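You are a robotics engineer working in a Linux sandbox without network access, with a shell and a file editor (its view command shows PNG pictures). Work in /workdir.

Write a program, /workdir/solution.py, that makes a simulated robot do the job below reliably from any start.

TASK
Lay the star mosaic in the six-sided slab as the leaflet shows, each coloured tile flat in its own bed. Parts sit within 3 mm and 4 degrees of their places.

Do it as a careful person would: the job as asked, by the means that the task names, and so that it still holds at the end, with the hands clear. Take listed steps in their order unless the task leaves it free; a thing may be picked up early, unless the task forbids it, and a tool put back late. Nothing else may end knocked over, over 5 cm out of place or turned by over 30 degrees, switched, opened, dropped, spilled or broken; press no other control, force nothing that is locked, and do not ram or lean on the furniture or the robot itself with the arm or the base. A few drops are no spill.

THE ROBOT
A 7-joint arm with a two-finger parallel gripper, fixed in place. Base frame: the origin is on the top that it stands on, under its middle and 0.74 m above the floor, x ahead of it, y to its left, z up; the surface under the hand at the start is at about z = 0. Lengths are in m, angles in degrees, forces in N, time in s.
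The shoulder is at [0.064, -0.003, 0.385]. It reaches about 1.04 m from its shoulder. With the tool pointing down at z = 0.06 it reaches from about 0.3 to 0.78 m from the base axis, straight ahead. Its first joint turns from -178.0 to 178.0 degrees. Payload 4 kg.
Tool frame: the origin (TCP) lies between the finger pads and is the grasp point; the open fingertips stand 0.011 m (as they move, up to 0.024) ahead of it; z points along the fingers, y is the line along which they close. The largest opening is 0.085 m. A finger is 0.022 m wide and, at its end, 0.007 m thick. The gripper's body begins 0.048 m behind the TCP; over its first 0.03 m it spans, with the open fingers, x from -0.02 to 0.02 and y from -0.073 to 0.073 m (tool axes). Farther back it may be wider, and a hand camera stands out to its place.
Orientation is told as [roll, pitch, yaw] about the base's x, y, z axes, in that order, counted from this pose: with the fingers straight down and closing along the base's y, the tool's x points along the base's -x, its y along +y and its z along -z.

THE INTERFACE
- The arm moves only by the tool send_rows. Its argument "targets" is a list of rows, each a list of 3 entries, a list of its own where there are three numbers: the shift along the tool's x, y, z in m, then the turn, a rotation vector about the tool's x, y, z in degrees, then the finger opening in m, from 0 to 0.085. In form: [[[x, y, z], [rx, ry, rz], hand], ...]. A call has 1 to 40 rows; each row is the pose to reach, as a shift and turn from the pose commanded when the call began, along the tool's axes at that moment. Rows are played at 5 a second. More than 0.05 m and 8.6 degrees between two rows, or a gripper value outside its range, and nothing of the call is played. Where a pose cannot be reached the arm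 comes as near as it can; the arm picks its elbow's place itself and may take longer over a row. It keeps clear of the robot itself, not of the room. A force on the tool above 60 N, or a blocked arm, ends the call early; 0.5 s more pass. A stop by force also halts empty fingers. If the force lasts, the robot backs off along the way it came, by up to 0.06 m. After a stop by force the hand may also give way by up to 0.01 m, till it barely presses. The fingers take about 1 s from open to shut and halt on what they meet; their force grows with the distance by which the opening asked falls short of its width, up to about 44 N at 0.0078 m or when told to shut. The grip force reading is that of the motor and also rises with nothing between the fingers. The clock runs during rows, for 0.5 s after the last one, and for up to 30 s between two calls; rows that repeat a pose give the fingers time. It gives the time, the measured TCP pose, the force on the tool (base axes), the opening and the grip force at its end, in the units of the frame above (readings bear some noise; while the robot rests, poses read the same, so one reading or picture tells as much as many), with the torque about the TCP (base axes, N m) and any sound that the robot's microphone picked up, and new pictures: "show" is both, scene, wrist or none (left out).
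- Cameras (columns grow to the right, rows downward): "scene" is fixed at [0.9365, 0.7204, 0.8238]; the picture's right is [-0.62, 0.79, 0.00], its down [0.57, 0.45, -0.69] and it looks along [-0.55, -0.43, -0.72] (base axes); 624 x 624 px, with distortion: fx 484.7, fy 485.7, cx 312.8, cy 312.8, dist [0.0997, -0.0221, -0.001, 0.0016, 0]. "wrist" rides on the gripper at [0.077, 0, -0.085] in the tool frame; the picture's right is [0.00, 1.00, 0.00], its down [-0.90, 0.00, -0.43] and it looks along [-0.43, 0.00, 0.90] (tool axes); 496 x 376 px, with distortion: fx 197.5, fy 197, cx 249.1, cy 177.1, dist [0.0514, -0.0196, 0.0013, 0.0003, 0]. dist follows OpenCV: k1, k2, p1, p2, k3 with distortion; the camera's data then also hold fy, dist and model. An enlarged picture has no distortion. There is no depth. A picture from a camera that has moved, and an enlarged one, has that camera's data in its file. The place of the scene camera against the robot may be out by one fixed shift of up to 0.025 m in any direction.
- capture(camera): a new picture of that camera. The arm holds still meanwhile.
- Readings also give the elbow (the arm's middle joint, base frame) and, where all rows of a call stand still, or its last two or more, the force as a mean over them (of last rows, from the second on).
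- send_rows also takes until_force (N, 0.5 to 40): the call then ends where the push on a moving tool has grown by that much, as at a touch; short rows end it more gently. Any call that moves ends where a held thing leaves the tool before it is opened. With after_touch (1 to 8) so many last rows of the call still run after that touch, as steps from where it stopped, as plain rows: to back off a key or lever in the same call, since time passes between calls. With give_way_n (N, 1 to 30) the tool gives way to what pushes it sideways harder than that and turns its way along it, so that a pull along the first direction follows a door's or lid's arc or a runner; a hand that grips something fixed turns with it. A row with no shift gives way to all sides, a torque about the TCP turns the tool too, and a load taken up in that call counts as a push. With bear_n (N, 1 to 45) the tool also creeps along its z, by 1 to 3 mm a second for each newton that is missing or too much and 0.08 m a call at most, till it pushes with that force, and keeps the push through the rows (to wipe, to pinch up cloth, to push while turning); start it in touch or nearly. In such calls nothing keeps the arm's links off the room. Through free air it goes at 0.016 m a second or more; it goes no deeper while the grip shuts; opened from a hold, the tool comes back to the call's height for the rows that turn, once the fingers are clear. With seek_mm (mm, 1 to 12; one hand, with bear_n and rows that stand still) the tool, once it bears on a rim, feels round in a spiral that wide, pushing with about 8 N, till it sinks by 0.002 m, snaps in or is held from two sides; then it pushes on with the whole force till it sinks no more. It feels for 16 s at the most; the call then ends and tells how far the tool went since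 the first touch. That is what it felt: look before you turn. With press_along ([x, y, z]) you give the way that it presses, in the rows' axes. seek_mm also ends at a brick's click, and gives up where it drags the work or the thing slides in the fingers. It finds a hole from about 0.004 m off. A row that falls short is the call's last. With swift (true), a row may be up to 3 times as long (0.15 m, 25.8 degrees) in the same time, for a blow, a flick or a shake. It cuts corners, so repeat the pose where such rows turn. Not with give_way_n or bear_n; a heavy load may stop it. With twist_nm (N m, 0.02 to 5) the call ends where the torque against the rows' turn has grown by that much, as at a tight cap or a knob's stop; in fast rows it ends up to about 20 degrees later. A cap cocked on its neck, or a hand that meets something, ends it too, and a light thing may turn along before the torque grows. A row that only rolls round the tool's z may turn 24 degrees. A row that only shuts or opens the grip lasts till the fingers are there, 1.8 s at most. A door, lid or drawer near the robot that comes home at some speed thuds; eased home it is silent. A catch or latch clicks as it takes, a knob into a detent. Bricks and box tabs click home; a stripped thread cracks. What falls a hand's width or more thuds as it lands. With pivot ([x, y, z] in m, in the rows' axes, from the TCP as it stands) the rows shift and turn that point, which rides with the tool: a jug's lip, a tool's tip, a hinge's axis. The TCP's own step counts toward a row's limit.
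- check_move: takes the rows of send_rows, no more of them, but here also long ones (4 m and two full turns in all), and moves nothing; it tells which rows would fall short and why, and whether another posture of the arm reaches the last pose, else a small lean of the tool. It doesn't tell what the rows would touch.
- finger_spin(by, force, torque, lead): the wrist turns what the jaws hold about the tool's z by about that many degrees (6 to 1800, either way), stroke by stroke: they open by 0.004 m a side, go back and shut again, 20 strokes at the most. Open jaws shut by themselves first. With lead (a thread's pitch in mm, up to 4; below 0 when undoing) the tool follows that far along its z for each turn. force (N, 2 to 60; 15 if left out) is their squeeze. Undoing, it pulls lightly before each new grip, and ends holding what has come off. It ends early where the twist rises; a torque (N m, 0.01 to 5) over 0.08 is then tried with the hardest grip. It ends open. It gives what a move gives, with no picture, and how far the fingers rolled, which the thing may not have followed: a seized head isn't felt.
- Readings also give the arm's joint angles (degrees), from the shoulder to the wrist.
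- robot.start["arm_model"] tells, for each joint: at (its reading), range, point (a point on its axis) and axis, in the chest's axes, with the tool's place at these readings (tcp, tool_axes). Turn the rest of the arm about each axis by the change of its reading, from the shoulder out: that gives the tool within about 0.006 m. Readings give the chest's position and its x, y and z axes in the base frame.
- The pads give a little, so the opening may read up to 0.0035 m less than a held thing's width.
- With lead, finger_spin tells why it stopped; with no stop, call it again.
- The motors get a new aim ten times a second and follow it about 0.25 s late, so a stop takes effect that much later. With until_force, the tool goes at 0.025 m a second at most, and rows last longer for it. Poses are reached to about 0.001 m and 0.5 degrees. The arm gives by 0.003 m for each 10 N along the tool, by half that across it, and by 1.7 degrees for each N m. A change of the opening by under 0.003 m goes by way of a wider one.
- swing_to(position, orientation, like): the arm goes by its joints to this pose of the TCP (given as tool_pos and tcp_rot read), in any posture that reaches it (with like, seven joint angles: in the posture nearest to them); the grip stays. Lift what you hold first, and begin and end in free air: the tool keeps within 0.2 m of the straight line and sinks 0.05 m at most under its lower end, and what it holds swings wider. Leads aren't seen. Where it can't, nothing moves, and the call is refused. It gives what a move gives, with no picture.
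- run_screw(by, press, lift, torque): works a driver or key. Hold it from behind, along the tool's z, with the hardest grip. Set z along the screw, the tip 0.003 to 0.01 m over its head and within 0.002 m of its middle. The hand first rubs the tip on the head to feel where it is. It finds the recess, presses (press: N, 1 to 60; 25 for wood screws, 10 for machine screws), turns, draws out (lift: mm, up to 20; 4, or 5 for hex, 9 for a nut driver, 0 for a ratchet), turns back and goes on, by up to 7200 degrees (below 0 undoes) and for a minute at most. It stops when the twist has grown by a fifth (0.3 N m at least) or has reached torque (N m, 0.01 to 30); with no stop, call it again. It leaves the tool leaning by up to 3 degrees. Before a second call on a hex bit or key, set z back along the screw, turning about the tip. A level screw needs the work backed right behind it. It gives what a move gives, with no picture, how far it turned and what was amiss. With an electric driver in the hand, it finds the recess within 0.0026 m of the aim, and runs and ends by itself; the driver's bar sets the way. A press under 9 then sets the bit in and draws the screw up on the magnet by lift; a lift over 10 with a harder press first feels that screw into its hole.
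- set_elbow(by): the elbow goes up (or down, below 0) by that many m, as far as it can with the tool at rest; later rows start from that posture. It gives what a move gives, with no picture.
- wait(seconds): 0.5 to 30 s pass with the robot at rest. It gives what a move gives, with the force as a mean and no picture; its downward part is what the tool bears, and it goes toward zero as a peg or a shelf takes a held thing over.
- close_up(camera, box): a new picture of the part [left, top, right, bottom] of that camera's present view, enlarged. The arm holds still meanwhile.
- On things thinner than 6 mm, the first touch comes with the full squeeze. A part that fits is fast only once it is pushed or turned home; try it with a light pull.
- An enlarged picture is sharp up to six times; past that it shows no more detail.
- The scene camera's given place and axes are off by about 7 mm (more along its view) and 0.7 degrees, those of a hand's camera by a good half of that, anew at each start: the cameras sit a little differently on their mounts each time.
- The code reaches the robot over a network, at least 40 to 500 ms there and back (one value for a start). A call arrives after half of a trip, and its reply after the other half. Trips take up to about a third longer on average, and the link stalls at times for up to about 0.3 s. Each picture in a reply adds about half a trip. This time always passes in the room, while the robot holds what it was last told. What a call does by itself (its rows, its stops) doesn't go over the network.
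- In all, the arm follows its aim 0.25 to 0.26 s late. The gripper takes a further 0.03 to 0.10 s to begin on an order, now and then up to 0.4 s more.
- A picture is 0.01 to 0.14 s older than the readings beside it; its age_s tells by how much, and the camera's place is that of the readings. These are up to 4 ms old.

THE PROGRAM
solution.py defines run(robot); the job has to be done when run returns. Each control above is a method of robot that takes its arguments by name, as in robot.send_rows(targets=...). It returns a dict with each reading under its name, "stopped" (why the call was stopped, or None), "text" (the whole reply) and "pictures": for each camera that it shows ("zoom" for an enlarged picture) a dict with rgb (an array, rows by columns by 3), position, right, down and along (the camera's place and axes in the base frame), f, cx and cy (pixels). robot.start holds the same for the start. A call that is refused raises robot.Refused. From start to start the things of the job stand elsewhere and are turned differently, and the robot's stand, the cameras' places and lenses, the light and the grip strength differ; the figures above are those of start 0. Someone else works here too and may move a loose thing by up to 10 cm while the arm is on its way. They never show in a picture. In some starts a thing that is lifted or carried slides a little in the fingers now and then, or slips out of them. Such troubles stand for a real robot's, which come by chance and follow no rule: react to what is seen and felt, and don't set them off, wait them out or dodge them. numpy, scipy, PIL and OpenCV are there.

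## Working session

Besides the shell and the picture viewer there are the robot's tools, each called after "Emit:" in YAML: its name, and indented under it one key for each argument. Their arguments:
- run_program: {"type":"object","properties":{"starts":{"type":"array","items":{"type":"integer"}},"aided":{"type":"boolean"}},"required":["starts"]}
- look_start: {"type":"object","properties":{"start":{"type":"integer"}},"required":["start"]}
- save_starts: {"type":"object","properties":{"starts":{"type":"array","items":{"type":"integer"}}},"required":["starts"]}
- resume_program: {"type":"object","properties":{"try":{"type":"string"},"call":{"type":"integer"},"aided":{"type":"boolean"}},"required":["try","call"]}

Start 0 reads:
time: 0.0
tool_pos: [0.3915, 0.3766, 0.3429]
tcp_rot: [0.0, 0.0, 0.0]
force: [-0.6, -0.9, 0.1]
torque: [0.01, 0.04, -0.02]
opening: 0.0852
grip_force: 0.0
joint angles: [50.9, 28.9, 3.9, 79.7, -2.0, 71.4, 133.1]
elbow: [0.1962, 0.154, 0.7526]
chest position: [0.0002, -0.0, 0.3848]
chest axes: [[1.0, -0.0002, 0.0], [0.0002, 1.0, 0.0], [0.0, 0.0, 1.0]]
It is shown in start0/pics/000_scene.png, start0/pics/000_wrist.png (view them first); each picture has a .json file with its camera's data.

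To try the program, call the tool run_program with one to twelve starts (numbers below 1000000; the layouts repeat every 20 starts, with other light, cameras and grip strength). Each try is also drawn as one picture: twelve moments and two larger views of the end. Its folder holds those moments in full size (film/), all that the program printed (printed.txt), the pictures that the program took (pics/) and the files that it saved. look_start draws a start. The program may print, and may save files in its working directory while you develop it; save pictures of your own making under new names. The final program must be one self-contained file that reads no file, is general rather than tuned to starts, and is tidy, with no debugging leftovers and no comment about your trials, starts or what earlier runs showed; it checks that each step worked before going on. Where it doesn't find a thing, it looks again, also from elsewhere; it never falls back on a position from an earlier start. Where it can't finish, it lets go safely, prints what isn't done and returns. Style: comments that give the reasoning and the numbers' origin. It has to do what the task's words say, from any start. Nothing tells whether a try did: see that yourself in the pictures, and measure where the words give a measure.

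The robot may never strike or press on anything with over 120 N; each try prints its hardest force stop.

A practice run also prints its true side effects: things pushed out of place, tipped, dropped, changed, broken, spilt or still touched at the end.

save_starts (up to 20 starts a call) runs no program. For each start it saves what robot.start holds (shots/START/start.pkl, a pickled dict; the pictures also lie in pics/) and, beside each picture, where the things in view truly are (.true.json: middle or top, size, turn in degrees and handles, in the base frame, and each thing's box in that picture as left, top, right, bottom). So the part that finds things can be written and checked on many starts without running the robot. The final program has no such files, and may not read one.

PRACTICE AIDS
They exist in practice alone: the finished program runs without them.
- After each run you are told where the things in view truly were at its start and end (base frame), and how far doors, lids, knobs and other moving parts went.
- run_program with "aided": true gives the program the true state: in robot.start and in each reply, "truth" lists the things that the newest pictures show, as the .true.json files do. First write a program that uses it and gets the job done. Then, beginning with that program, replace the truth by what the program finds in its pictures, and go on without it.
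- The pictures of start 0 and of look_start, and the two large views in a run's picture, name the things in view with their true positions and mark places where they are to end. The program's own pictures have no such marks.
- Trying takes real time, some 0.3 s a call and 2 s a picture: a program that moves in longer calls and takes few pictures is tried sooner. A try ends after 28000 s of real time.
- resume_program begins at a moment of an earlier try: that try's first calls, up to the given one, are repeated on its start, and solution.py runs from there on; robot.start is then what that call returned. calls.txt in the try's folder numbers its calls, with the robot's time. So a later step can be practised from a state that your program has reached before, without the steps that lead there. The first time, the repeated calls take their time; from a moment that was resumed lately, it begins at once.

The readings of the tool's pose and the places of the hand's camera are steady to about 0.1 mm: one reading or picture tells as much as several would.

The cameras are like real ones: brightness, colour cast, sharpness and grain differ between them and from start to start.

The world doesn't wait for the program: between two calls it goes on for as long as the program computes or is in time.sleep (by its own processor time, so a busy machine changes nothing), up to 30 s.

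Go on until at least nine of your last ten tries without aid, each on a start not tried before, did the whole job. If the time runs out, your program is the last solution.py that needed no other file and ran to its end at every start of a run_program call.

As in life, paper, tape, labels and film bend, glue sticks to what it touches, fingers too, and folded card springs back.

```bash
cd /workdir && ls -laR . | head -50 && cat start0/pics/*.json; nproc; free -g; python3 -c "import sys, numpy, scipy, cv2; print(sys.version, numpy.__version__, scipy.__version__, cv2.__version__)"
```

```text
.:
total 16
drwxr-xr-x  4 agent agent 4096 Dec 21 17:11 .
drwxr-xr-x 22 root  root  4096 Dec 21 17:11 ..
drwxr-xr-x  2 agent agent 4096 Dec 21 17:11 pics
drwxr-xr-x  3 agent agent 4096 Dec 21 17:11 start0

./pics:
total 8
drwxr-xr-x 2 agent agent 4096 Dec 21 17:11 .
drwxr-xr-x 4 agent agent 4096 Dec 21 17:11 ..

./start0:
total 12
drwxr-xr-x 3 agent agent 4096 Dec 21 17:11 .
drwxr-xr-x 4 agent agent 4096 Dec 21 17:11 ..
drwxr-xr-x 2 agent agent 4096 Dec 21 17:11 pics

./start0/pics:
total 784
drwxr-xr-x 2 agent agent   4096 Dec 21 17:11 .
drwxr-xr-x 3 agent agent   4096 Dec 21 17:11 ..
-rw-r--r-- 1 agent agent    276 Jan  1  1970 000_scene.json
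-rw-r--r-- 1 agent agent 539538 Jan  1  1970 000_scene.png
-rw-r--r-- 1 agent agent    274 Jan  1  1970 000_wrist.json
-rw-r--r-- 1 agent agent 243495 Jan  1  1970 000_wrist.png
{"position": [0.9365, 0.7204, 0.8238], "right": [-0.6193, 0.7852, 0.0], "down": [0.5651, 0.4457, -0.6943], "along": [-0.5451, -0.4299, -0.7197], "f": 484.7, "cx": 312.8, "cy": 312.8, "fy": 485.7, "dist": [0.0997, -0.0221, -0.001, 0.0016, 0], "model": "radial", "age_s": 0.068}{"position": [0.315, 0.3776, 0.4269], "right": [0.0007, 1.0, -0.0004], "down": [0.9033, -0.0005, 0.4291], "along": [0.4291, -0.0007, -0.9033], "f": 197.5, "cx": 249.1, "cy": 177.1, "fy": 197.0, "dist": [0.0514, -0.0196, 0.0013, 0.0003, 0], "model": "radial", "age_s": 0.021}2
               total        used        free      shared  buff/cache   available
Mem:               3           0           3           0           0           3
Swap:              0           0           0
3.13.15 (main, Aug  5 2026, 12:25:43) [GCC 15.3.0] 2.3.5 1.16.1 4.12.0
```

View /workdir/start0/pics/000_scene.png

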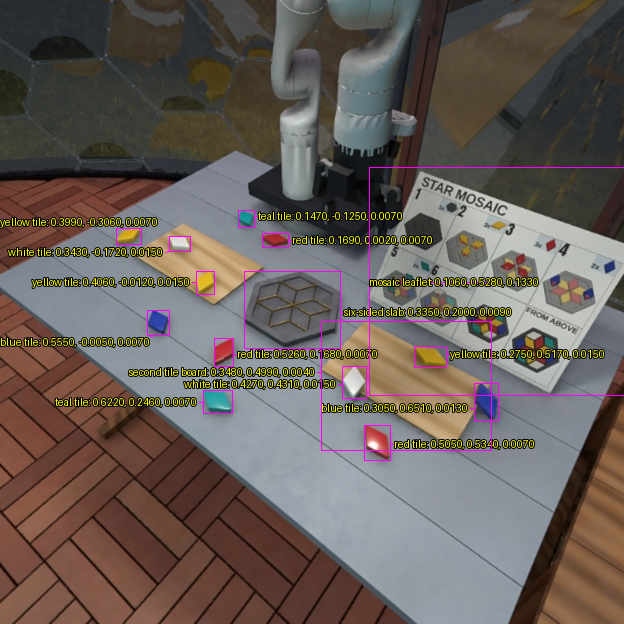

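View /workdir/start0/pics/000_wrist.png

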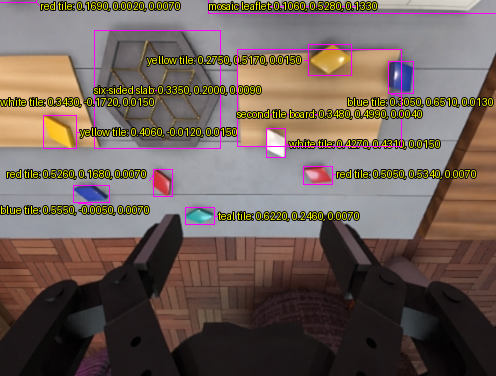

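Emit:
save_starts:
  starts: [0,1,2,3,4,5,6,7,8,9,10,11,12,13,14,15,16,17,18,19]

```text
shots/0: start.pkl, pics/000_scene.true.json, pics/000_wrist.true.json
shots/1: start.pkl, pics/000_scene.true.json, pics/000_wrist.true.json
shots/2: start.pkl, pics/000_scene.true.json, pics/000_wrist.true.json
shots/3: start.pkl, pics/000_scene.true.json, pics/000_wrist.true.json
shots/4: start.pkl, pics/000_scene.true.json, pics/000_wrist.true.json
shots/5: start.pkl, pics/000_scene.true.json, pics/000_wrist.true.json
shots/6: start.pkl, pics/000_scene.true.json, pics/000_wrist.true.json
shots/7: start.pkl, pics/000_scene.true.json, pics/000_wrist.true.json
shots/8: start.pkl, pics/000_scene.true.json, pics/000_wrist.true.json
shots/9: start.pkl, pics/000_scene.true.json, pics/000_wrist.true.json
shots/10: start.pkl, pics/000_scene.true.json, pics/000_wrist.true.json
shots/11: start.pkl, pics/000_scene.true.json, pics/000_wrist.true.json
shots/12: start.pkl, pics/000_scene.true.json, pics/000_wrist.true.json
shots/13: start.pkl, pics/000_scene.true.json, pics/000_wrist.true.json
shots/14: start.pkl, pics/000_scene.true.json, pics/000_wrist.true.json
shots/15: start.pkl, pics/000_scene.true.json, pics/000_wrist.true.json
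shots/16: start.pkl, pics/000_scene.true.json, pics/000_wrist.true.json
shots/17: start.pkl, pics/000_scene.true.json, pics/000_wrist.true.json
shots/18: start.pkl, pics/000_scene.true.json, pics/000_wrist.true.json
shots/19: start.pkl, pics/000_scene.true.json, pics/000_wrist.true.json
```

```bash
cd /workdir && ls -R shots/0 && cat shots/0/pics/000_scene.true.json && python3 -c "
import pickle
s=pickle.load(open('shots/0/start.pkl','rb'))
for k,v in s.items():
    if k=='pictures':
        for c,p in v.items():
            print(c,{a:(b.shape if a=='rgb' else b) for a,b in p.items()})
    else: print(k,repr(v))
"
```

```text
shots/0:
pics
start.pkl

shots/0/pics:
000_scene.json
000_scene.png
000_scene.true.json
000_wrist.json
000_wrist.png
000_wrist.true.json
{"time_s": 0.0, "things": [{"name": "six-sided slab", "centre": [0.335, 0.2, 0.009], "size": [0.234, 0.203, 0.018], "yaw": 90.0, "tilt": 0, "foot_top_z": [0.0, 0.019], "box": [244, 271, 340, 348]}, {"name": "yellow tile", "centre": [0.399, -0.306, 0.007], "size": [0.07, 0.044, 0.014], "yaw": -1.0, "tilt": 0, "foot_top_z": [0.0, 0.014], "box": [116, 228, 141, 244]}, {"name": "red tile", "centre": [0.526, 0.168, 0.007], "size": [0.07, 0.044, 0.014], "yaw": 15.0, "tilt": 0, "foot_top_z": [0.0, 0.014], "box": [214, 338, 233, 366]}, {"name": "yellow tile", "centre": [0.275, 0.517, 0.015], "size": [0.07, 0.044, 0.014], "yaw": 91.0, "tilt": 0, "foot_top_z": [0.008, 0.022], "box": [414, 346, 446, 367]}, {"name": "red tile", "centre": [0.169, 0.002, 0.007], "size": [0.07, 0.044, 0.014], "yaw": 116.0, "tilt": 0, "foot_top_z": [0.0, 0.014], "box": [262, 233, 288, 247]}, {"name": "yellow tile", "centre": [0.406, -0.012, 0.015], "size": [0.07, 0.044, 0.014], "yaw": -156.0, "tilt": 0, "foot_top_z": [0.008, 0.022], "box": [196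, 271, 214, 294]}, {"name": "red tile", "centre": [0.505, 0.534, 0.007], "size": [0.07, 0.044, 0.014], "yaw": 67.0, "tilt": 0, "foot_top_z": [0.0, 0.014], "box": [364, 425, 390, 460]}, {"name": "blue tile", "centre": [0.555, -0.005, 0.007], "size": [0.07, 0.044, 0.014], "yaw": -114.0, "tilt": 0, "foot_top_z": [0.0, 0.014], "box": [147, 310, 169, 335]}, {"name": "teal tile", "centre": [0.622, 0.246, 0.007], "size": [0.07, 0.044, 0.014], "yaw": -88.0, "tilt": 0, "foot_top_z": [0.0, 0.014], "box": [203, 390, 232, 413]}, {"name": "white tile", "centre": [0.343, -0.172, 0.015], "size": [0.07, 0.044, 0.014], "yaw": -89.0, "tilt": 0, "foot_top_z": [0.008, 0.022], "box": [169, 236, 190, 251]}, {"name": "blue tile", "centre": [0.305, 0.651, 0.013], "size": [0.07, 0.044, 0.014], "yaw": 46.0, "tilt": 15, "foot_top_z": [-0.004, 0.03], "box": [474, 383, 498, 420]}, {"name": "teal tile", "centre": [0.147, -0.125, 0.007], "size": [0.07, 0.044, 0.014], "yaw": -120.0, "tilt": 0, "foot_top_z": [0.0, 0.014], "box": [238, 210, 254, 227]}, {"name": "white tile", "centre": [0.427, 0.431, 0.015], "size": [0.07, 0.044, 0.014], "yaw": 33.0, "tilt": 0, "foot_top_z": [0.008, 0.022], "box": [342, 366, 366, 398]}, {"name": "second tile board", "centre": [0.348, 0.499, 0.004], "size": [0.29, 0.17, 0.008], "yaw": 91.0, "tilt": 0, "foot_top_z": [0.0, 0.008], "box": [321, 321, 491, 450]}, {"name": "mosaic leaflet", "centre": [0.106, 0.528, 0.133], "size": [0.42, 0.193, 0.265], "yaw": 89.0, "tilt": 0, "foot_top_z": [0.0, 0.265], "box": [369, 167, 630, 395]}]}stopped None
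text 'time: 0.0\ntool_pos: [0.3915, 0.3766, 0.3429]\ntcp_rot: [0.0, 0.0, 0.0]\nforce: [-0.6, -0.9, 0.1]\ntorque: [0.01, 0.04, -0.02]\nopening: 0.0852\ngrip_force: 0.0\njoint angles: [50.9, 28.9, 3.9, 79.7, -2.0, 71.4, 133.1]\nelbow: [0.1962, 0.154, 0.7526]\nchest position: [0.0002, -0.0, 0.3848]\nchest axes: [[1.0, -0.0002, 0.0], [0.0002, 1.0, 0.0], [0.0, 0.0, 1.0]]'
time 0.0
tool_pos [0.3915, 0.3766, 0.3429]
tcp_rot [0.0, 0.0, 0.0]
force [-0.6, -0.9, 0.1]
torque [0.01, 0.04, -0.02]
opening 0.0852
grip_force 0.0
joint angles [50.9, 28.9, 3.9, 79.7, -2.0, 71.4, 133.1]
elbow [0.1962, 0.154, 0.7526]
chest position [0.0002, -0.0, 0.3848]
chest axes [[1.0, -0.0002, 0.0], [0.0002, 1.0, 0.0], [0.0, 0.0, 1.0]]
scene {'position': array([0.9365, 0.7204, 0.8238]), 'right': array([-0.6193,  0.7852,  0.    ]), 'down': array([ 0.5651,  0.4457, -0.6943]), 'along': array([-0.5451, -0.4299, -0.7197]), 'f': 484.7, 'cx': 312.8, 'cy': 312.8, 'fy': 485.7, 'dist': array([ 0.0997, -0.0221, -0.001 ,  0.0016,  0.    ]), 'model': 'radial', 'age_s': 0.068, 'rgb': (624, 624, 3)}
wrist {'position': array([0.315 , 0.3776, 0.4269]), 'right': array([ 7.e-04,  1.e+00, -4.e-04]), 'down': array([ 9.033e-01, -5.000e-04,  4.291e-01]), 'along': array([ 4.291e-01, -7.000e-04, -9.033e-01]), 'f': 197.5, 'cx': 249.1, 'cy': 177.1, 'fy': 197.0, 'dist': array([ 0.0514, -0.0196,  0.0013,  0.0003,  0.    ]), 'model': 'radial', 'age_s': 0.021, 'rgb': (376, 496, 3)}
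arm_model {'at': [50.9, 28.93, 3.87, 79.75, -1.98, 71.38, 133.11], 'range': [[-175.0, 175.0], [-126.0, 126.0], [-175.0, 175.0], [2.0, 145.0], [-175.0, 175.0], [-117.0, 117.0], [-175.0, 175.0]], 'point': [[0.06, 0.0, -0.1283], [0.0642, -0.0034, 0.0], [0.1333, 0.0716, 0.1842], [0.1928, 0.1549, 0.3681], [0.3231, 0.3033, 0.3013], [0.3916, 0.3767, 0.2675], [0.3915, 0.3769, 0.1001]], 'axis': [[0.0, 0.0, 1.0], [-0.7761, 0.6306, 0.0], [-0.3051, -0.3754, -0.8752], [-0.737, 0.6751, -0.0327], [-0.6478, -0.6918, 0.3192], [-0.7299, 0.6835, 0.0001], [0.0, -0.0001, 1.0]], 'slides': [False, False, False, False, False, False, False], 'tcp': [0.3915, 0.3769, -0.042], 'tool_axes': [[-1.0, 0.0001, 0.0], [0.0001, 1.0, 0.0001], [0.0, 0.0001, -1.0]]}
```

```bash
cd /workdir && mkdir -p view && python3 -c "
import pickle, cv2, numpy as np
ims=[];wr=[]
for i in range(20):
    s=pickle.load(open(f'shots/{i}/start.pkl','rb'))
    a=s['pictures']['scene']['rgb'][...,::-1].copy(); cv2.putText(a,str(i),(5,25),0,1,(0,255,0),2); ims.append(a)
    a=s['pictures']['wrist']['rgb'][...,::-1].copy(); cv2.putText(a,str(i),(5,25),0,1,(0,255,0),2); wr.append(a)
    p=s['pictures']['scene']; w=s['pictures']['wrist']
    print(i,s['tool_pos'],s['tcp_rot'],p['position'],p['along'],p['f'],p['rgb'].shape,w['f'],w['rgb'].shape, s['arm_model']['point'][0])
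for k in range(5):
    cv2.imwrite(f'view/sc{k}.png',np.vstack([np.hstack(ims[4*k:4*k+2]),np.hstack(ims[4*k+2:4*k+4])]))
for k in range(2):
    cv2.imwrite(f'view/wr{k}.png',np.vstack([np.hstack(wr[9*k+3*j:9*k+3*j+3]) for j in range(3)]))
"
```

```text
0 [0.3915, 0.3766, 0.3429] [0.0, 0.0, 0.0] [0.9365 0.7204 0.8238] [-0.5451 -0.4299 -0.7197] 484.7 (624, 624, 3) 197.5 (376, 496, 3) [0.06, 0.0, -0.1283]
1 [0.4854, 0.2444, 0.349] [0.0, 0.0, 0.0] [0.6914 0.1557 1.1503] [-0.1781  0.0723 -0.9813] 526.9 (624, 624, 3) 197.5 (376, 496, 3) [0.06, 0.0, -0.1283]
2 [0.2875, 0.3488, 0.2934] [0.0, 0.0, 0.0] [0.9374 0.785  0.8972] [-0.5187 -0.4137 -0.7482] 532.5 (624, 624, 3) 197.5 (376, 496, 3) [0.06, 0.0, -0.1283]
3 [0.4515, 0.087, 0.3499] [0.0, 0.0, 0.0] [0.8575 0.1645 1.4205] [-0.2852  0.0727 -0.9557] 709.5 (624, 624, 3) 197.5 (376, 496, 3) [0.06, 0.0, -0.1283]
4 [0.5639, 0.0313, 0.2429] [0.0, -0.1, 0.0] [0.641  0.5294 1.0985] [-0.2358 -0.2414 -0.9414] 511.9 (624, 624, 3) 197.5 (376, 496, 3) [0.06, 0.0, -0.1283]
5 [0.4788, 0.2686, 0.296] [0.1, 0.0, -0.1] [ 1.2429 -0.7183  0.8445] [-0.599   0.5811 -0.5509] 717.1 (624, 624, 3) 197.5 (376, 496, 3) [0.06, 0.0, -0.1283]
6 [0.4641, 0.2404, 0.349] [0.0, 0.0, 0.0] [0.7048 0.3625 1.1265] [-0.2323 -0.0406 -0.9718] 472.4 (624, 624, 3) 197.5 (376, 496, 3) [0.06, 0.0, -0.1283]
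7 [0.4636, 0.1978, 0.275] [0.0, -0.1, 0.0] [0.6875 0.3845 1.1164] [-0.2688 -0.121  -0.9556] 424.2 (624, 624, 3) 197.5 (376, 496, 3) [0.06, 0.0, -0.1283]
8 [0.1292, 0.4413, 0.3341] [0.0, 0.0, 0.0] [0.6949 0.1515 1.1317] [-0.2892 -0.0036 -0.9573] 469.2 (624, 624, 3) 197.5 (376, 496, 3) [0.06, 0.0, -0.1283]
9 [0.5144, 0.2034, 0.3158] [0.0, 0.0, 0.0] [0.7733 0.4032 1.153 ] [-0.2903 -0.0827 -0.9534] 492.6 (624, 624, 3) 197.5 (376, 496, 3) [0.06, 0.0, -0.1283]
10 [0.1253, 0.4423, 0.3456] [0.0, 0.0, 0.0] [0.7005 0.2231 1.117 ] [-0.2333 -0.0465 -0.9713] 489.2 (624, 624, 3) 197.5 (376, 496, 3) [0.06, 0.0, -0.1283]
11 [0.4796, 0.2555, 0.349] [0.0, 0.0, 0.0] [0.7333 0.1866 1.1441] [-0.2083  0.0538 -0.9766] 433.5 (624, 624, 3) 197.5 (376, 496, 3) [0.06, 0.0, -0.1283]
12 [0.3972, 0.3706, 0.2459] [0.0, 0.0, 0.0] [0.8621 0.5073 1.4584] [-0.2534 -0.1187 -0.9601] 652.2 (624, 624, 3) 197.5 (376, 496, 3) [0.06, 0.0, -0.1283]
13 [0.555, 0.0784, 0.2826] [0.0, -0.1, -0.1] [0.7485 0.8952 0.8435] [-0.439  -0.5295 -0.7259] 547.9 (624, 624, 3) 197.5 (376, 496, 3) [0.06, 0.0, -0.1283]
14 [0.1467, 0.4669, 0.2799] [0.1, 0.0, 0.0] [0.852  0.1883 1.4734] [-0.3042  0.04   -0.9518] 646.9 (624, 624, 3) 197.5 (376, 496, 3) [0.06, 0.0, -0.1283]
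15 [0.363, 0.3458, 0.3354] [0.0, 0.0, 0.0] [ 1.0782 -0.7521  0.9237] [-0.4375  0.6306 -0.6411] 679.8 (624, 624, 3) 197.5 (376, 496, 3) [0.06, 0.0, -0.1283]
16 [0.3181, 0.4541, 0.2515] [0.0, 0.0, 0.0] [0.8301 0.4982 1.4562] [-0.2874 -0.1011 -0.9525] 644.7 (624, 624, 3) 197.5 (376, 496, 3) [0.06, 0.0, -0.1283]
17 [0.5314, 0.0546, 0.3166] [0.0, -0.1, 0.0] [ 0.9525 -0.2304  1.4103] [-0.3177  0.0779 -0.945 ] 603.6 (624, 624, 3) 197.5 (376, 496, 3) [0.06, 0.0, -0.1283]
18 [0.5221, 0.0009, 0.3396] [0.0, -0.1, -0.1] [0.6348 0.2937 1.117 ] [-0.1656 -0.0195 -0.986 ] 584.0 (624, 624, 3) 197.5 (376, 496, 3) [0.06, 0.0, -0.1283]
19 [0.5413, 0.0501, 0.2732] [0.0, -0.1, 0.0] [ 0.7034 -0.3436  1.1551] [-0.1734  0.098  -0.98  ] 448.4 (624, 624, 3) 197.5 (376, 496, 3) [0.06, 0.0, -0.1283]
```

View /workdir/view/sc0.png

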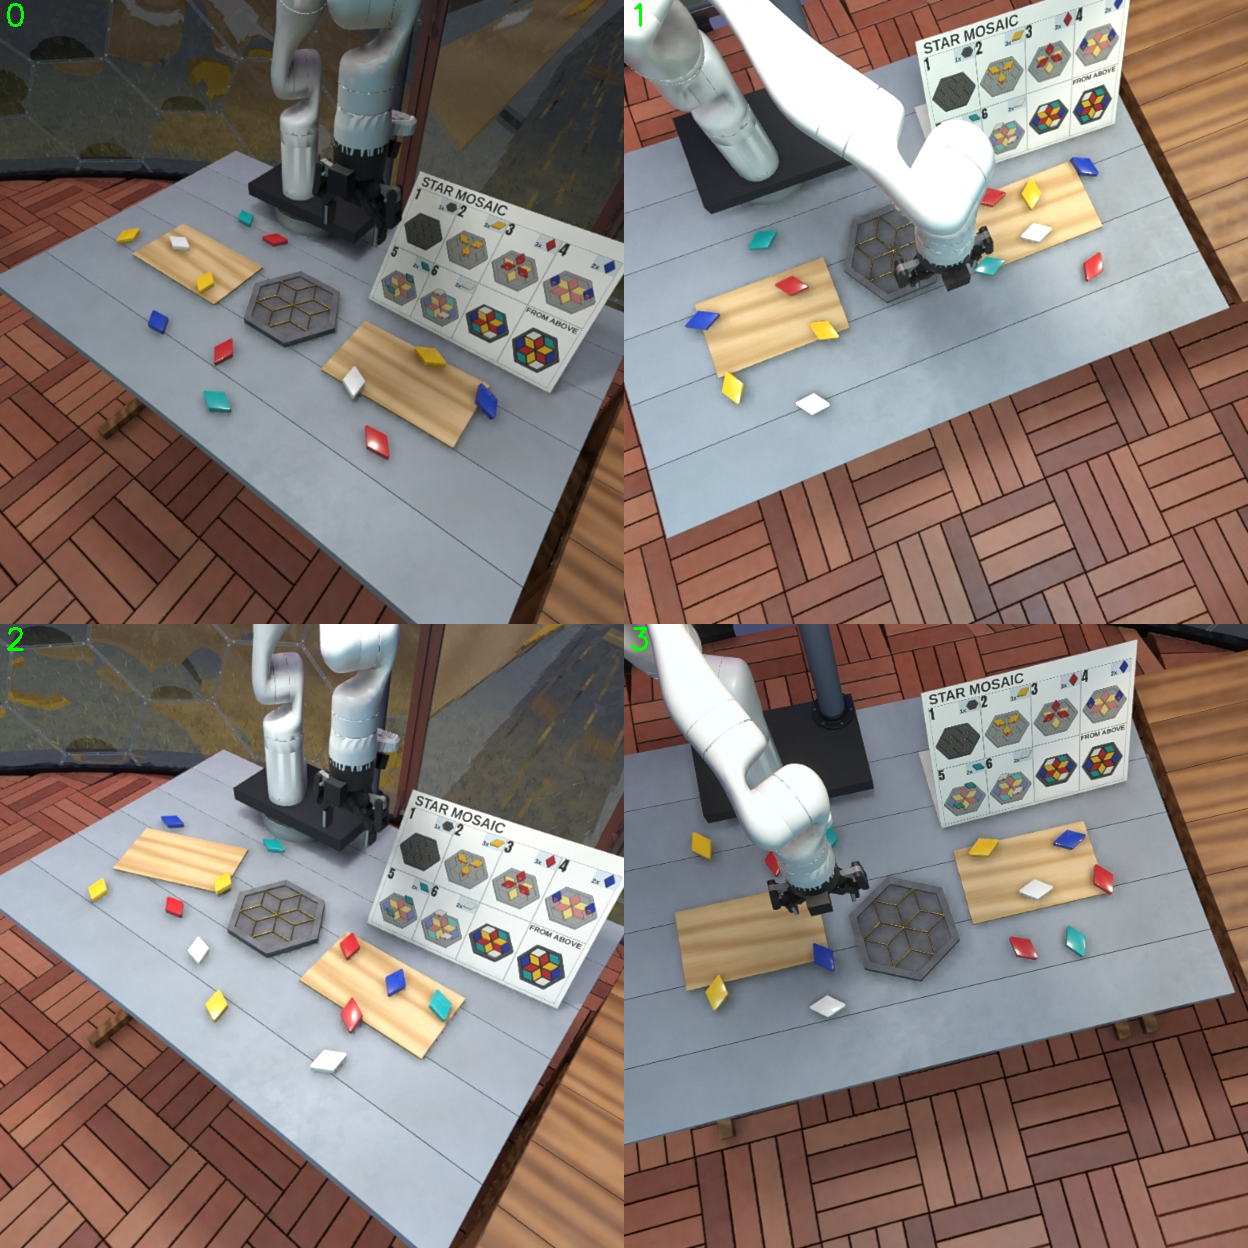

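View /workdir/view/sc1.png

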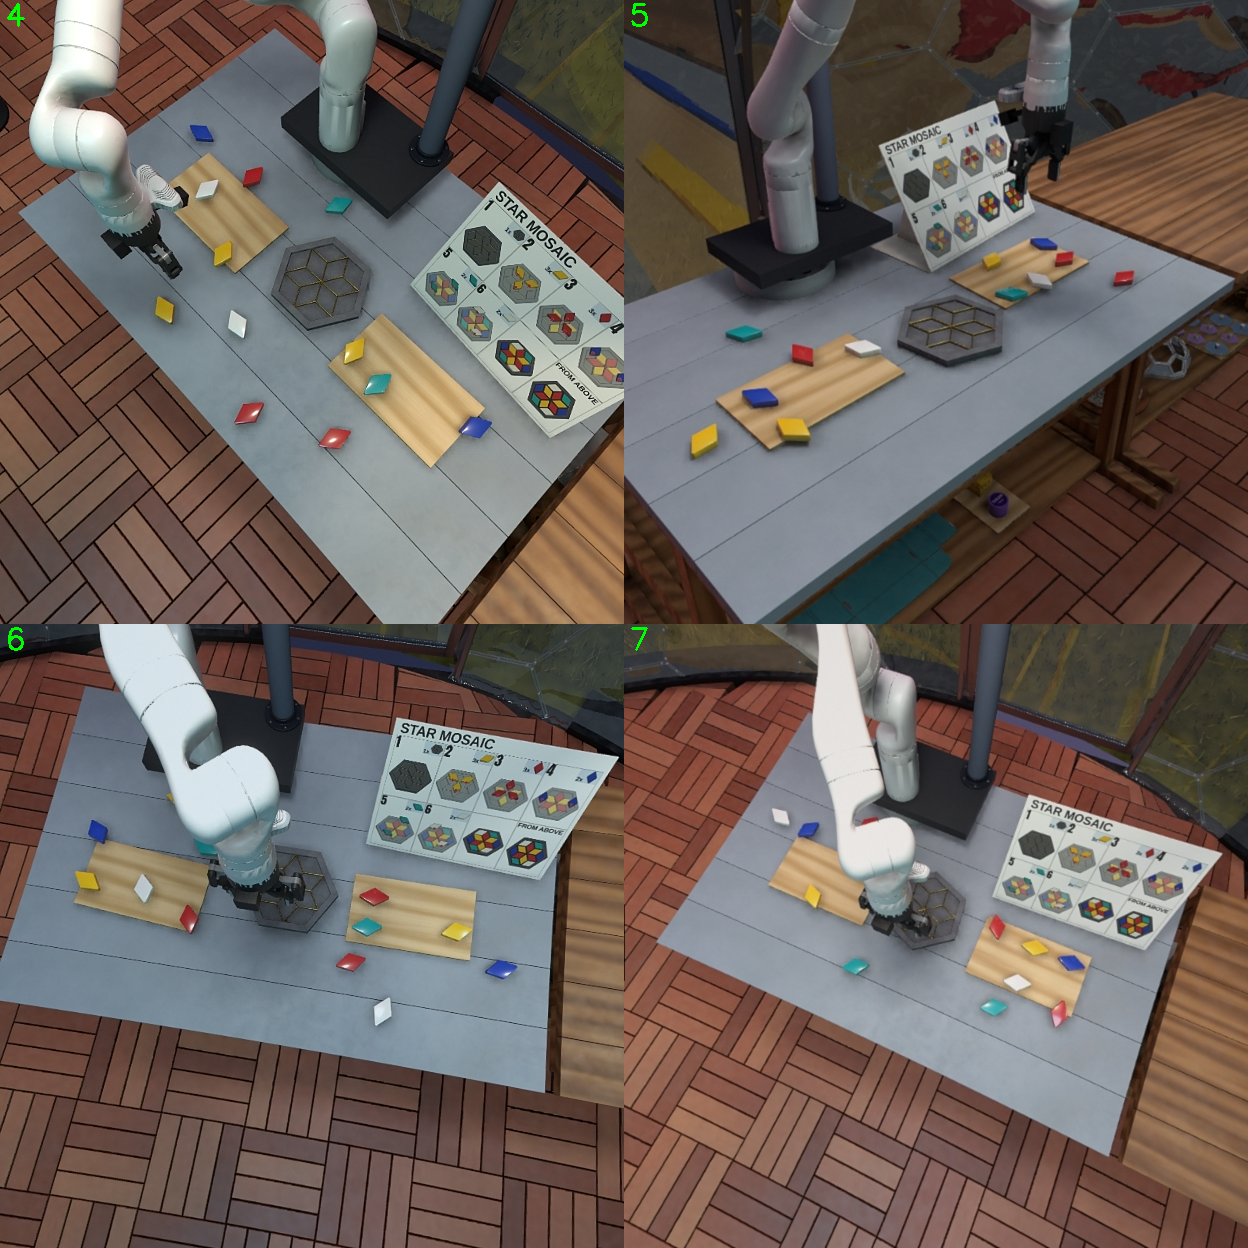

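View /workdir/view/sc2.png

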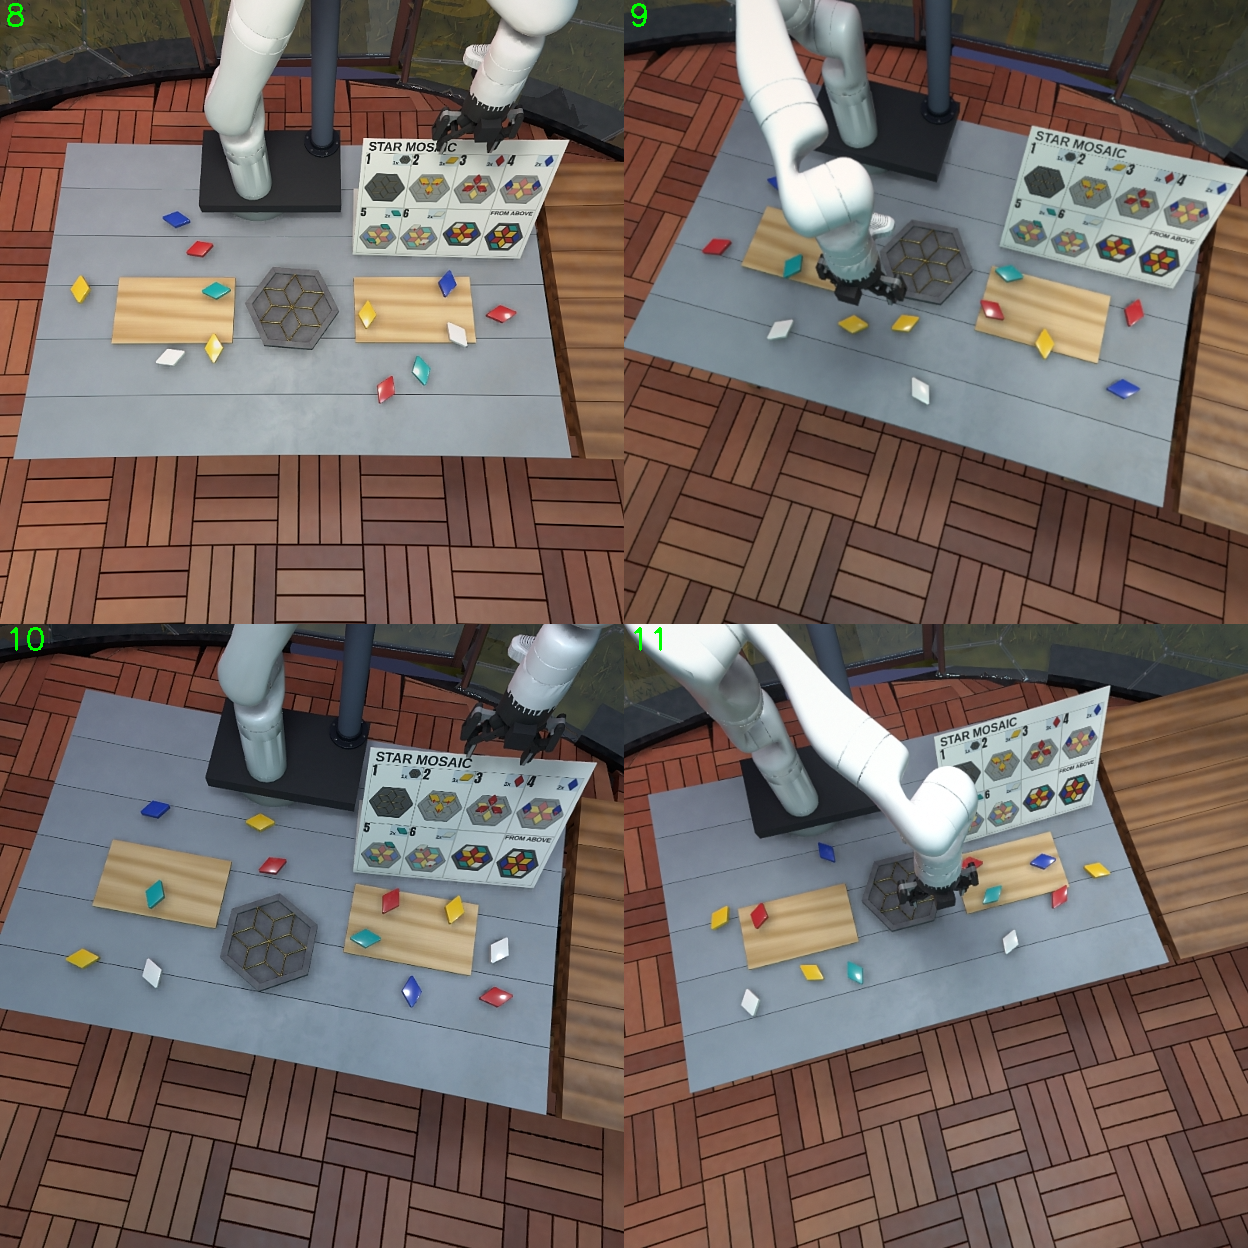

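View /workdir/view/sc3.png

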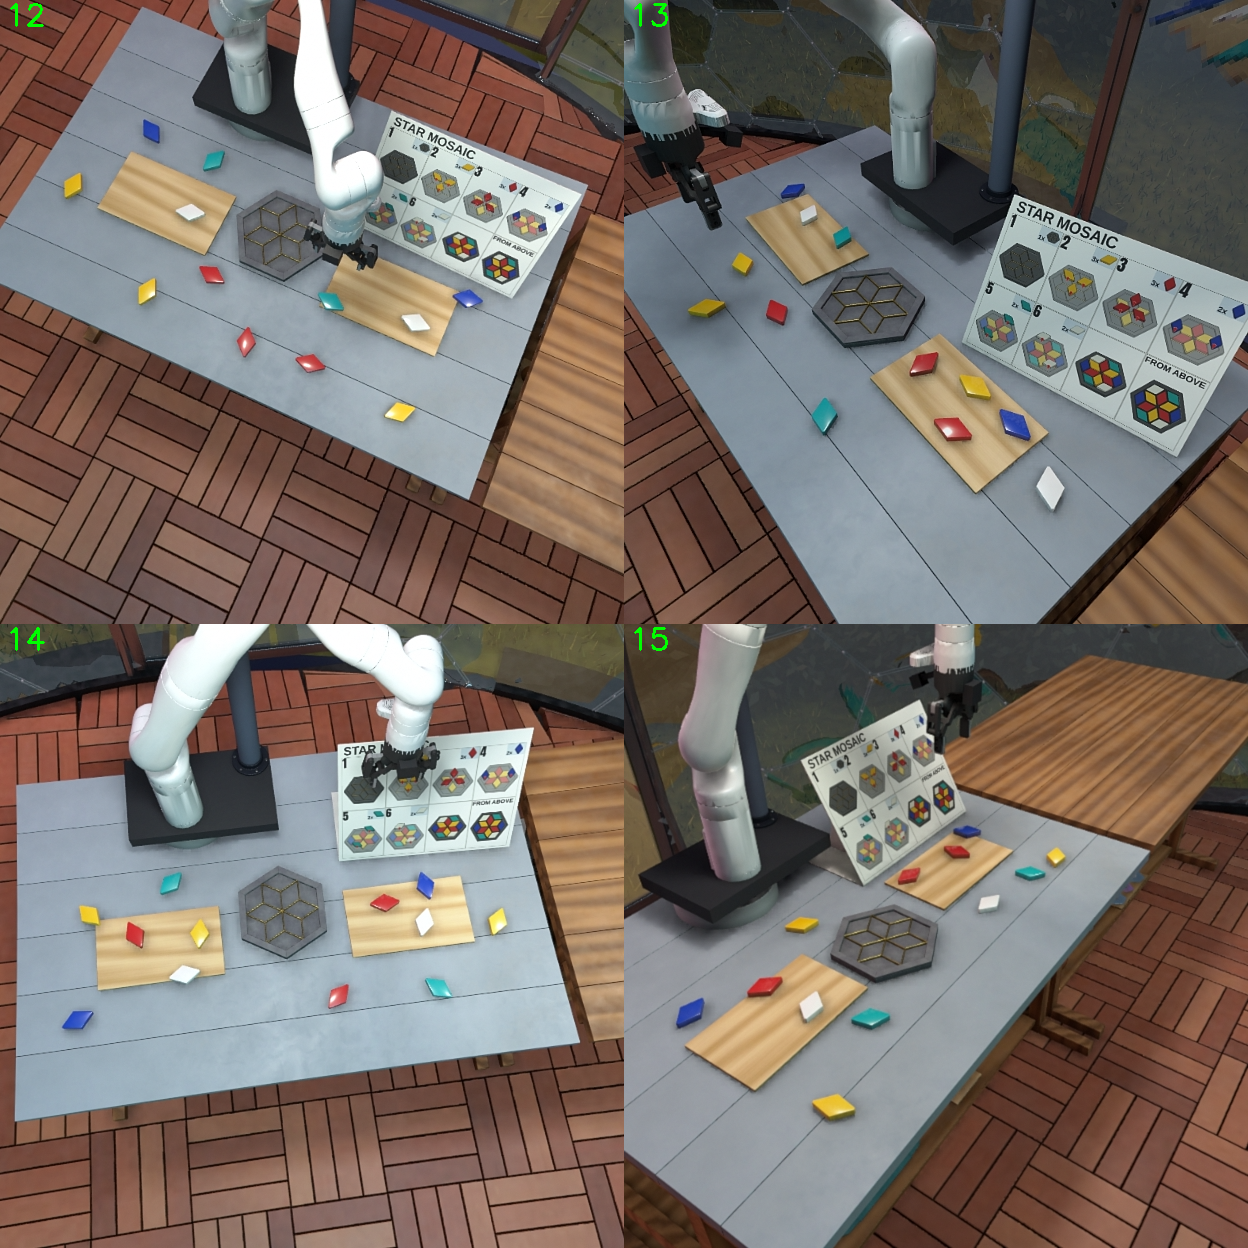

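View /workdir/view/sc4.png

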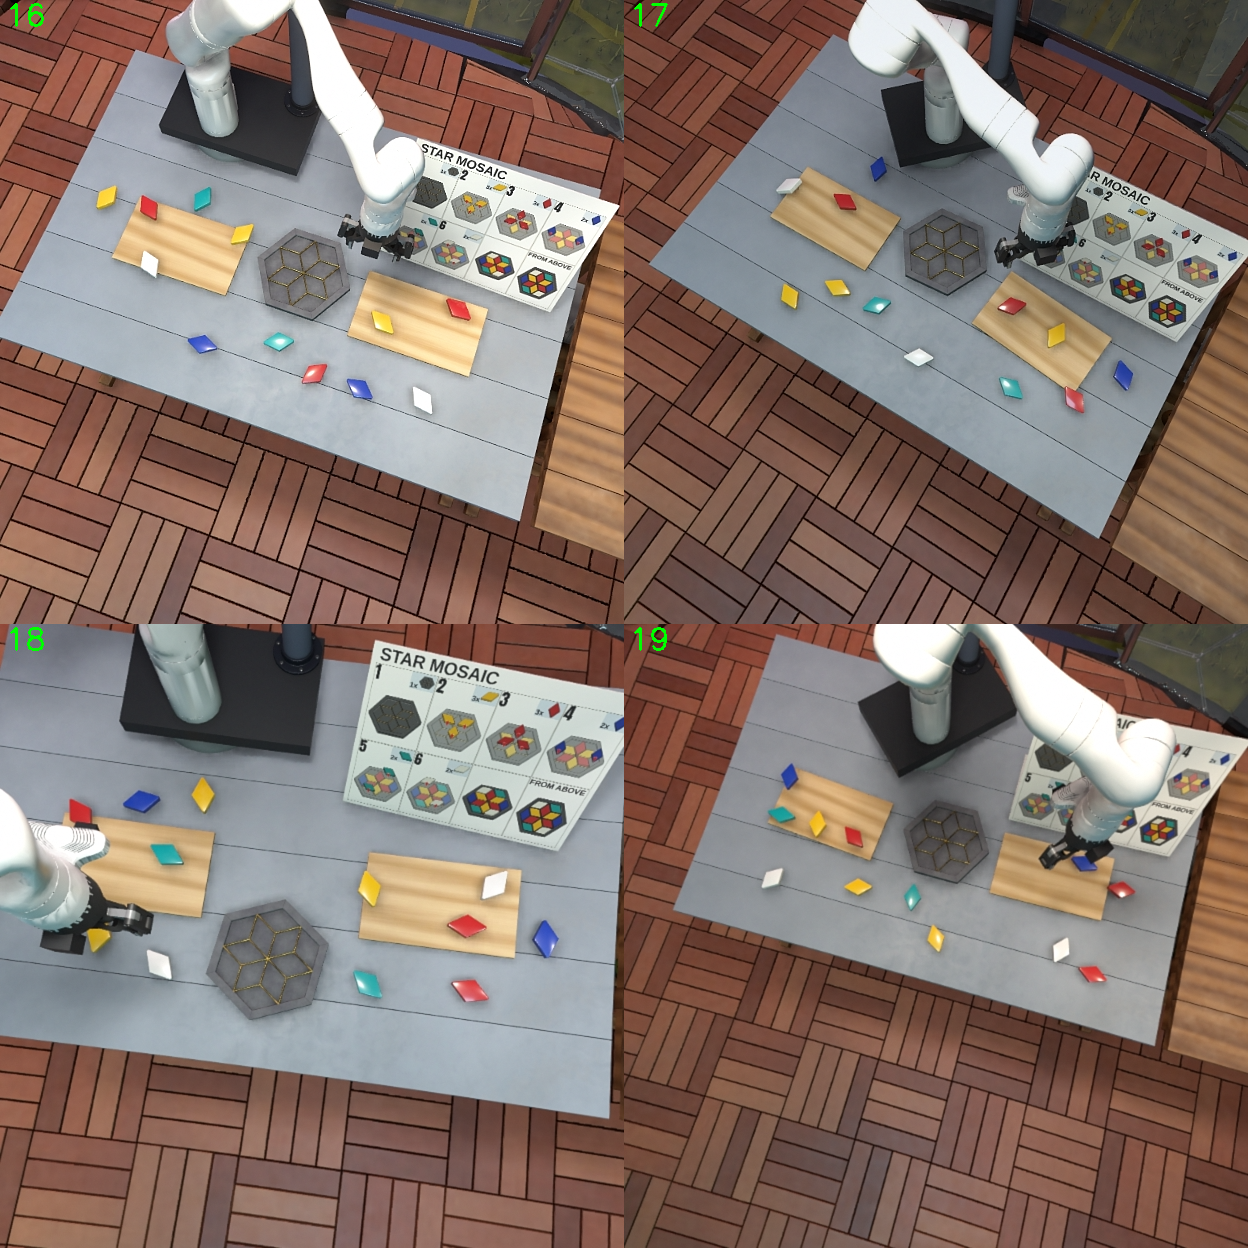

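```bash
cd /workdir && python3 -c "
import json, numpy as np
names=set()
allt=[]
for i in range(20):
    T={}
    for c in ('scene','wrist'):
        for t in json.load(open(f'shots/{i}/pics/000_{c}.true.json'))['things']:
            T[(t['name'],tuple(t['centre']))]=t
    T=list(T.values())
    for t in T: names.add(t['name'])
    tiles=[t for t in T if t['name'].endswith('tile')]
    o=[(t['name'][:8],t['centre'],t['yaw']) for t in T if not t['name'].endswith('tile')]
    print(i,len(tiles),o)
    print('    tilted',[(t['name'][:4],t['centre'],t['tilt']) for t in tiles if t['tilt']>0])
    allt+=[t['centre'] for t in tiles]
    P=np.array([t['centre'][:2] for t in tiles]); D=np.linalg.norm(P[:,None]-P[None],axis=2)+np.eye(len(P)); print('    min dist %.3f'%D.min(), 'r range %.3f %.3f'%(np.linalg.norm(P,axis=1).min(),np.linalg.norm(P,axis=1).max()))
print(names)
a=np.array(allt); print(a.min(0),a.max(0))
"
cat > solution.py <<'EOF'
import pickle
def run(robot):
    print(dir(robot))
    r=robot.close_up(camera='scene', box=[350,130,580,270])
    print(r['text']); print({k:v for k,v in r['pictures']['zoom'].items() if k!='rgb'}, r['pictures']['zoom']['rgb'].shape)
    r=robot.close_up(camera='scene', box=[440,200,540,270])
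    print({k:v for k,v in r['pictures']['zoom'].items() if k!='rgb'}, r['pictures']['zoom']['rgb'].shape)
    r=robot.close_up(camera='scene', box=[235,255,345,365])
    print(r['text'])
    r=robot.close_up(camera='scene', box=[410,260,520,370])
    print(r['text'])
    print(robot.start.get('truth'))
EOF
```

```text
0 12 [('six-side', [0.335, 0.2, 0.009], 90.0), ('second t', [0.348, 0.499, 0.004], 91.0), ('mosaic l', [0.106, 0.528, 0.133], 89.0)]
    tilted [('blue', [0.305, 0.651, 0.013], 15)]
    min dist 0.124 r range 0.169 0.735
1 12 [('six-side', [0.316, 0.199, 0.009], 92.0)]
    tilted [('yell', [0.471, -0.216, 0.011], 7), ('blue', [0.293, 0.669, 0.011], 12)]
    min dist 0.091 r range 0.196 0.783
2 12 [('six-side', [0.335, 0.2, 0.009], 90.0), ('second t', [0.355, 0.495, 0.004], 90.0), ('mosaic l', [0.105, 0.569, 0.133], 95.0)]
    tilted [('red ', [0.447, 0.488, 0.014], 13)]
    min dist 0.098 r range 0.149 0.751
3 12 [('six-side', [0.416, 0.209, 0.009], 4.0), ('first ti', [0.355, -0.095, 0.004], 90.0)]
    tilted [('yell', [0.46, -0.18, 0.012], 9)]
    min dist 0.101 r range 0.204 0.759
4 12 [('six-side', [0.315, 0.205, 0.009], 90.0), ('first ti', [0.355, -0.095, 0.004], 90.0)]
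    tilted [('red ', [0.241, -0.109, 0.011], 7), ('blue', [0.316, 0.649, 0.012], 18)]
    min dist 0.086 r range 0.171 0.722
5 12 [('six-side', [0.42, 0.111, 0.009], -169.0), ('second t', [0.355, 0.395, 0.004], 90.0)]
    tilted []
    min dist 0.082 r range 0.247 0.757
6 12 [('six-side', [0.335, 0.25, 0.009], 90.0)]
    tilted [('blue', [0.273, -0.233, 0.013], 13)]
    min dist 0.076 r range 0.164 0.883
7 12 [('six-side', [0.33, 0.188, 0.009], -172.0), ('first ti', [0.355, -0.095, 0.004], 90.0), ('second t', [0.355, 0.499, 0.004], 90.0)]
    tilted [('red ', [0.445, 0.614, 0.014], 12), ('blue', [0.245, -0.219, 0.011], 8)]
    min dist 0.087 r range 0.174 0.758
8 12 [('six-side', [0.352, 0.094, 0.009], 85.0), ('mosaic l', [0.119, 0.462, 0.133], 88.0), ('second t', [0.355, 0.395, 0.004], 90.0)]
    tilted [('yell', [0.454, -0.092, 0.013], 10)]
    min dist 0.097 r range 0.237 0.710
9 12 [('six-side', [0.306, 0.241, 0.009], 94.0), ('first ti', [0.355, -0.045, 0.004], 90.0)]
    tilted []
    min dist 0.102 r range 0.268 0.894
10 12 [('six-side', [0.448, 0.08, 0.009], 180.0), ('mosaic l', [0.129, 0.441, 0.133], 95.0), ('second t', [0.355, 0.395, 0.004], 90.0)]
    tilted []
    min dist 0.106 r range 0.159 0.764
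11 12 [('six-side', [0.335, 0.2, 0.009], 90.0), ('second t', [0.355, 0.495, 0.004], 90.0)]
    tilted [('red ', [0.46, 0.602, 0.011], 10)]
    min dist 0.103 r range 0.171 0.834
12 12 [('six-side', [0.319, 0.192, 0.009], 90.0), ('second t', [0.355, 0.495, 0.004], 90.0), ('mosaic l', [0.128, 0.547, 0.133], 87.0)]
    tilted [('blue', [0.281, 0.658, 0.012], 9)]
    min dist 0.138 r range 0.212 0.854
13 12 [('six-side', [0.335, 0.2, 0.009], 90.0), ('first ti', [0.318, -0.087, 0.004], 87.0)]
    tilted []
    min dist 0.097 r range 0.260 0.788
14 12 [('six-side', [0.307, 0.199, 0.009], 178.0), ('mosaic l', [0.105, 0.568, 0.133], 87.0), ('second t', [0.355, 0.495, 0.004], 90.0)]
    tilted [('yell', [0.258, -0.25, 0.013], 10)]
    min dist 0.094 r range 0.206 0.807
15 12 [('six-side', [0.387, 0.073, 0.009], 178.0), ('second t', [0.341, 0.382, 0.004], 88.0), ('mosaic l', [0.128, 0.417, 0.133], 89.0)]
    tilted []
    min dist 0.096 r range 0.208 0.767
16 12 [('six-side', [0.329, 0.306, 0.009], 90.0), ('second t', [0.353, 0.596, 0.004], 90.0), ('mosaic l', [0.123, 0.672, 0.133], 87.0)]
    tilted []
    min dist 0.107 r range 0.226 0.841
17 12 [('six-side', [0.346, -0.071, 0.009], -131.0), ('second t', [0.603, 0.104, 0.004], 39.0), ('mosaic l', [0.49, 0.322, 0.133], 45.0)]
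    tilted [('red ', [0.781, 0.127, 0.012], 18), ('whit', [0.072, -0.416, 0.014], 20)]
    min dist 0.108 r range 0.196 0.795
18 12 [('six-side', [0.502, 0.187, 0.009], -8.0), ('first ti', [0.355, -0.095, 0.004], 90.0)]
    tilted []
    min dist 0.094 r range 0.201 0.798
19 12 [('six-side', [0.308, -0.095, 0.009], 45.0), ('second t', [0.523, 0.098, 0.004], 46.0), ('mosaic l', [0.412, 0.298, 0.133], 46.0)]
    tilted [('red ', [0.642, 0.227, 0.011], 7)]
    min dist 0.096 r range 0.352 0.791
{'teal tile', 'mosaic leaflet', 'first tile board', 'second tile board', 'six-sided slab', 'yellow tile', 'white tile', 'blue tile', 'red tile'}
[-0.05  -0.536  0.007] [0.789 0.76  0.015]
```

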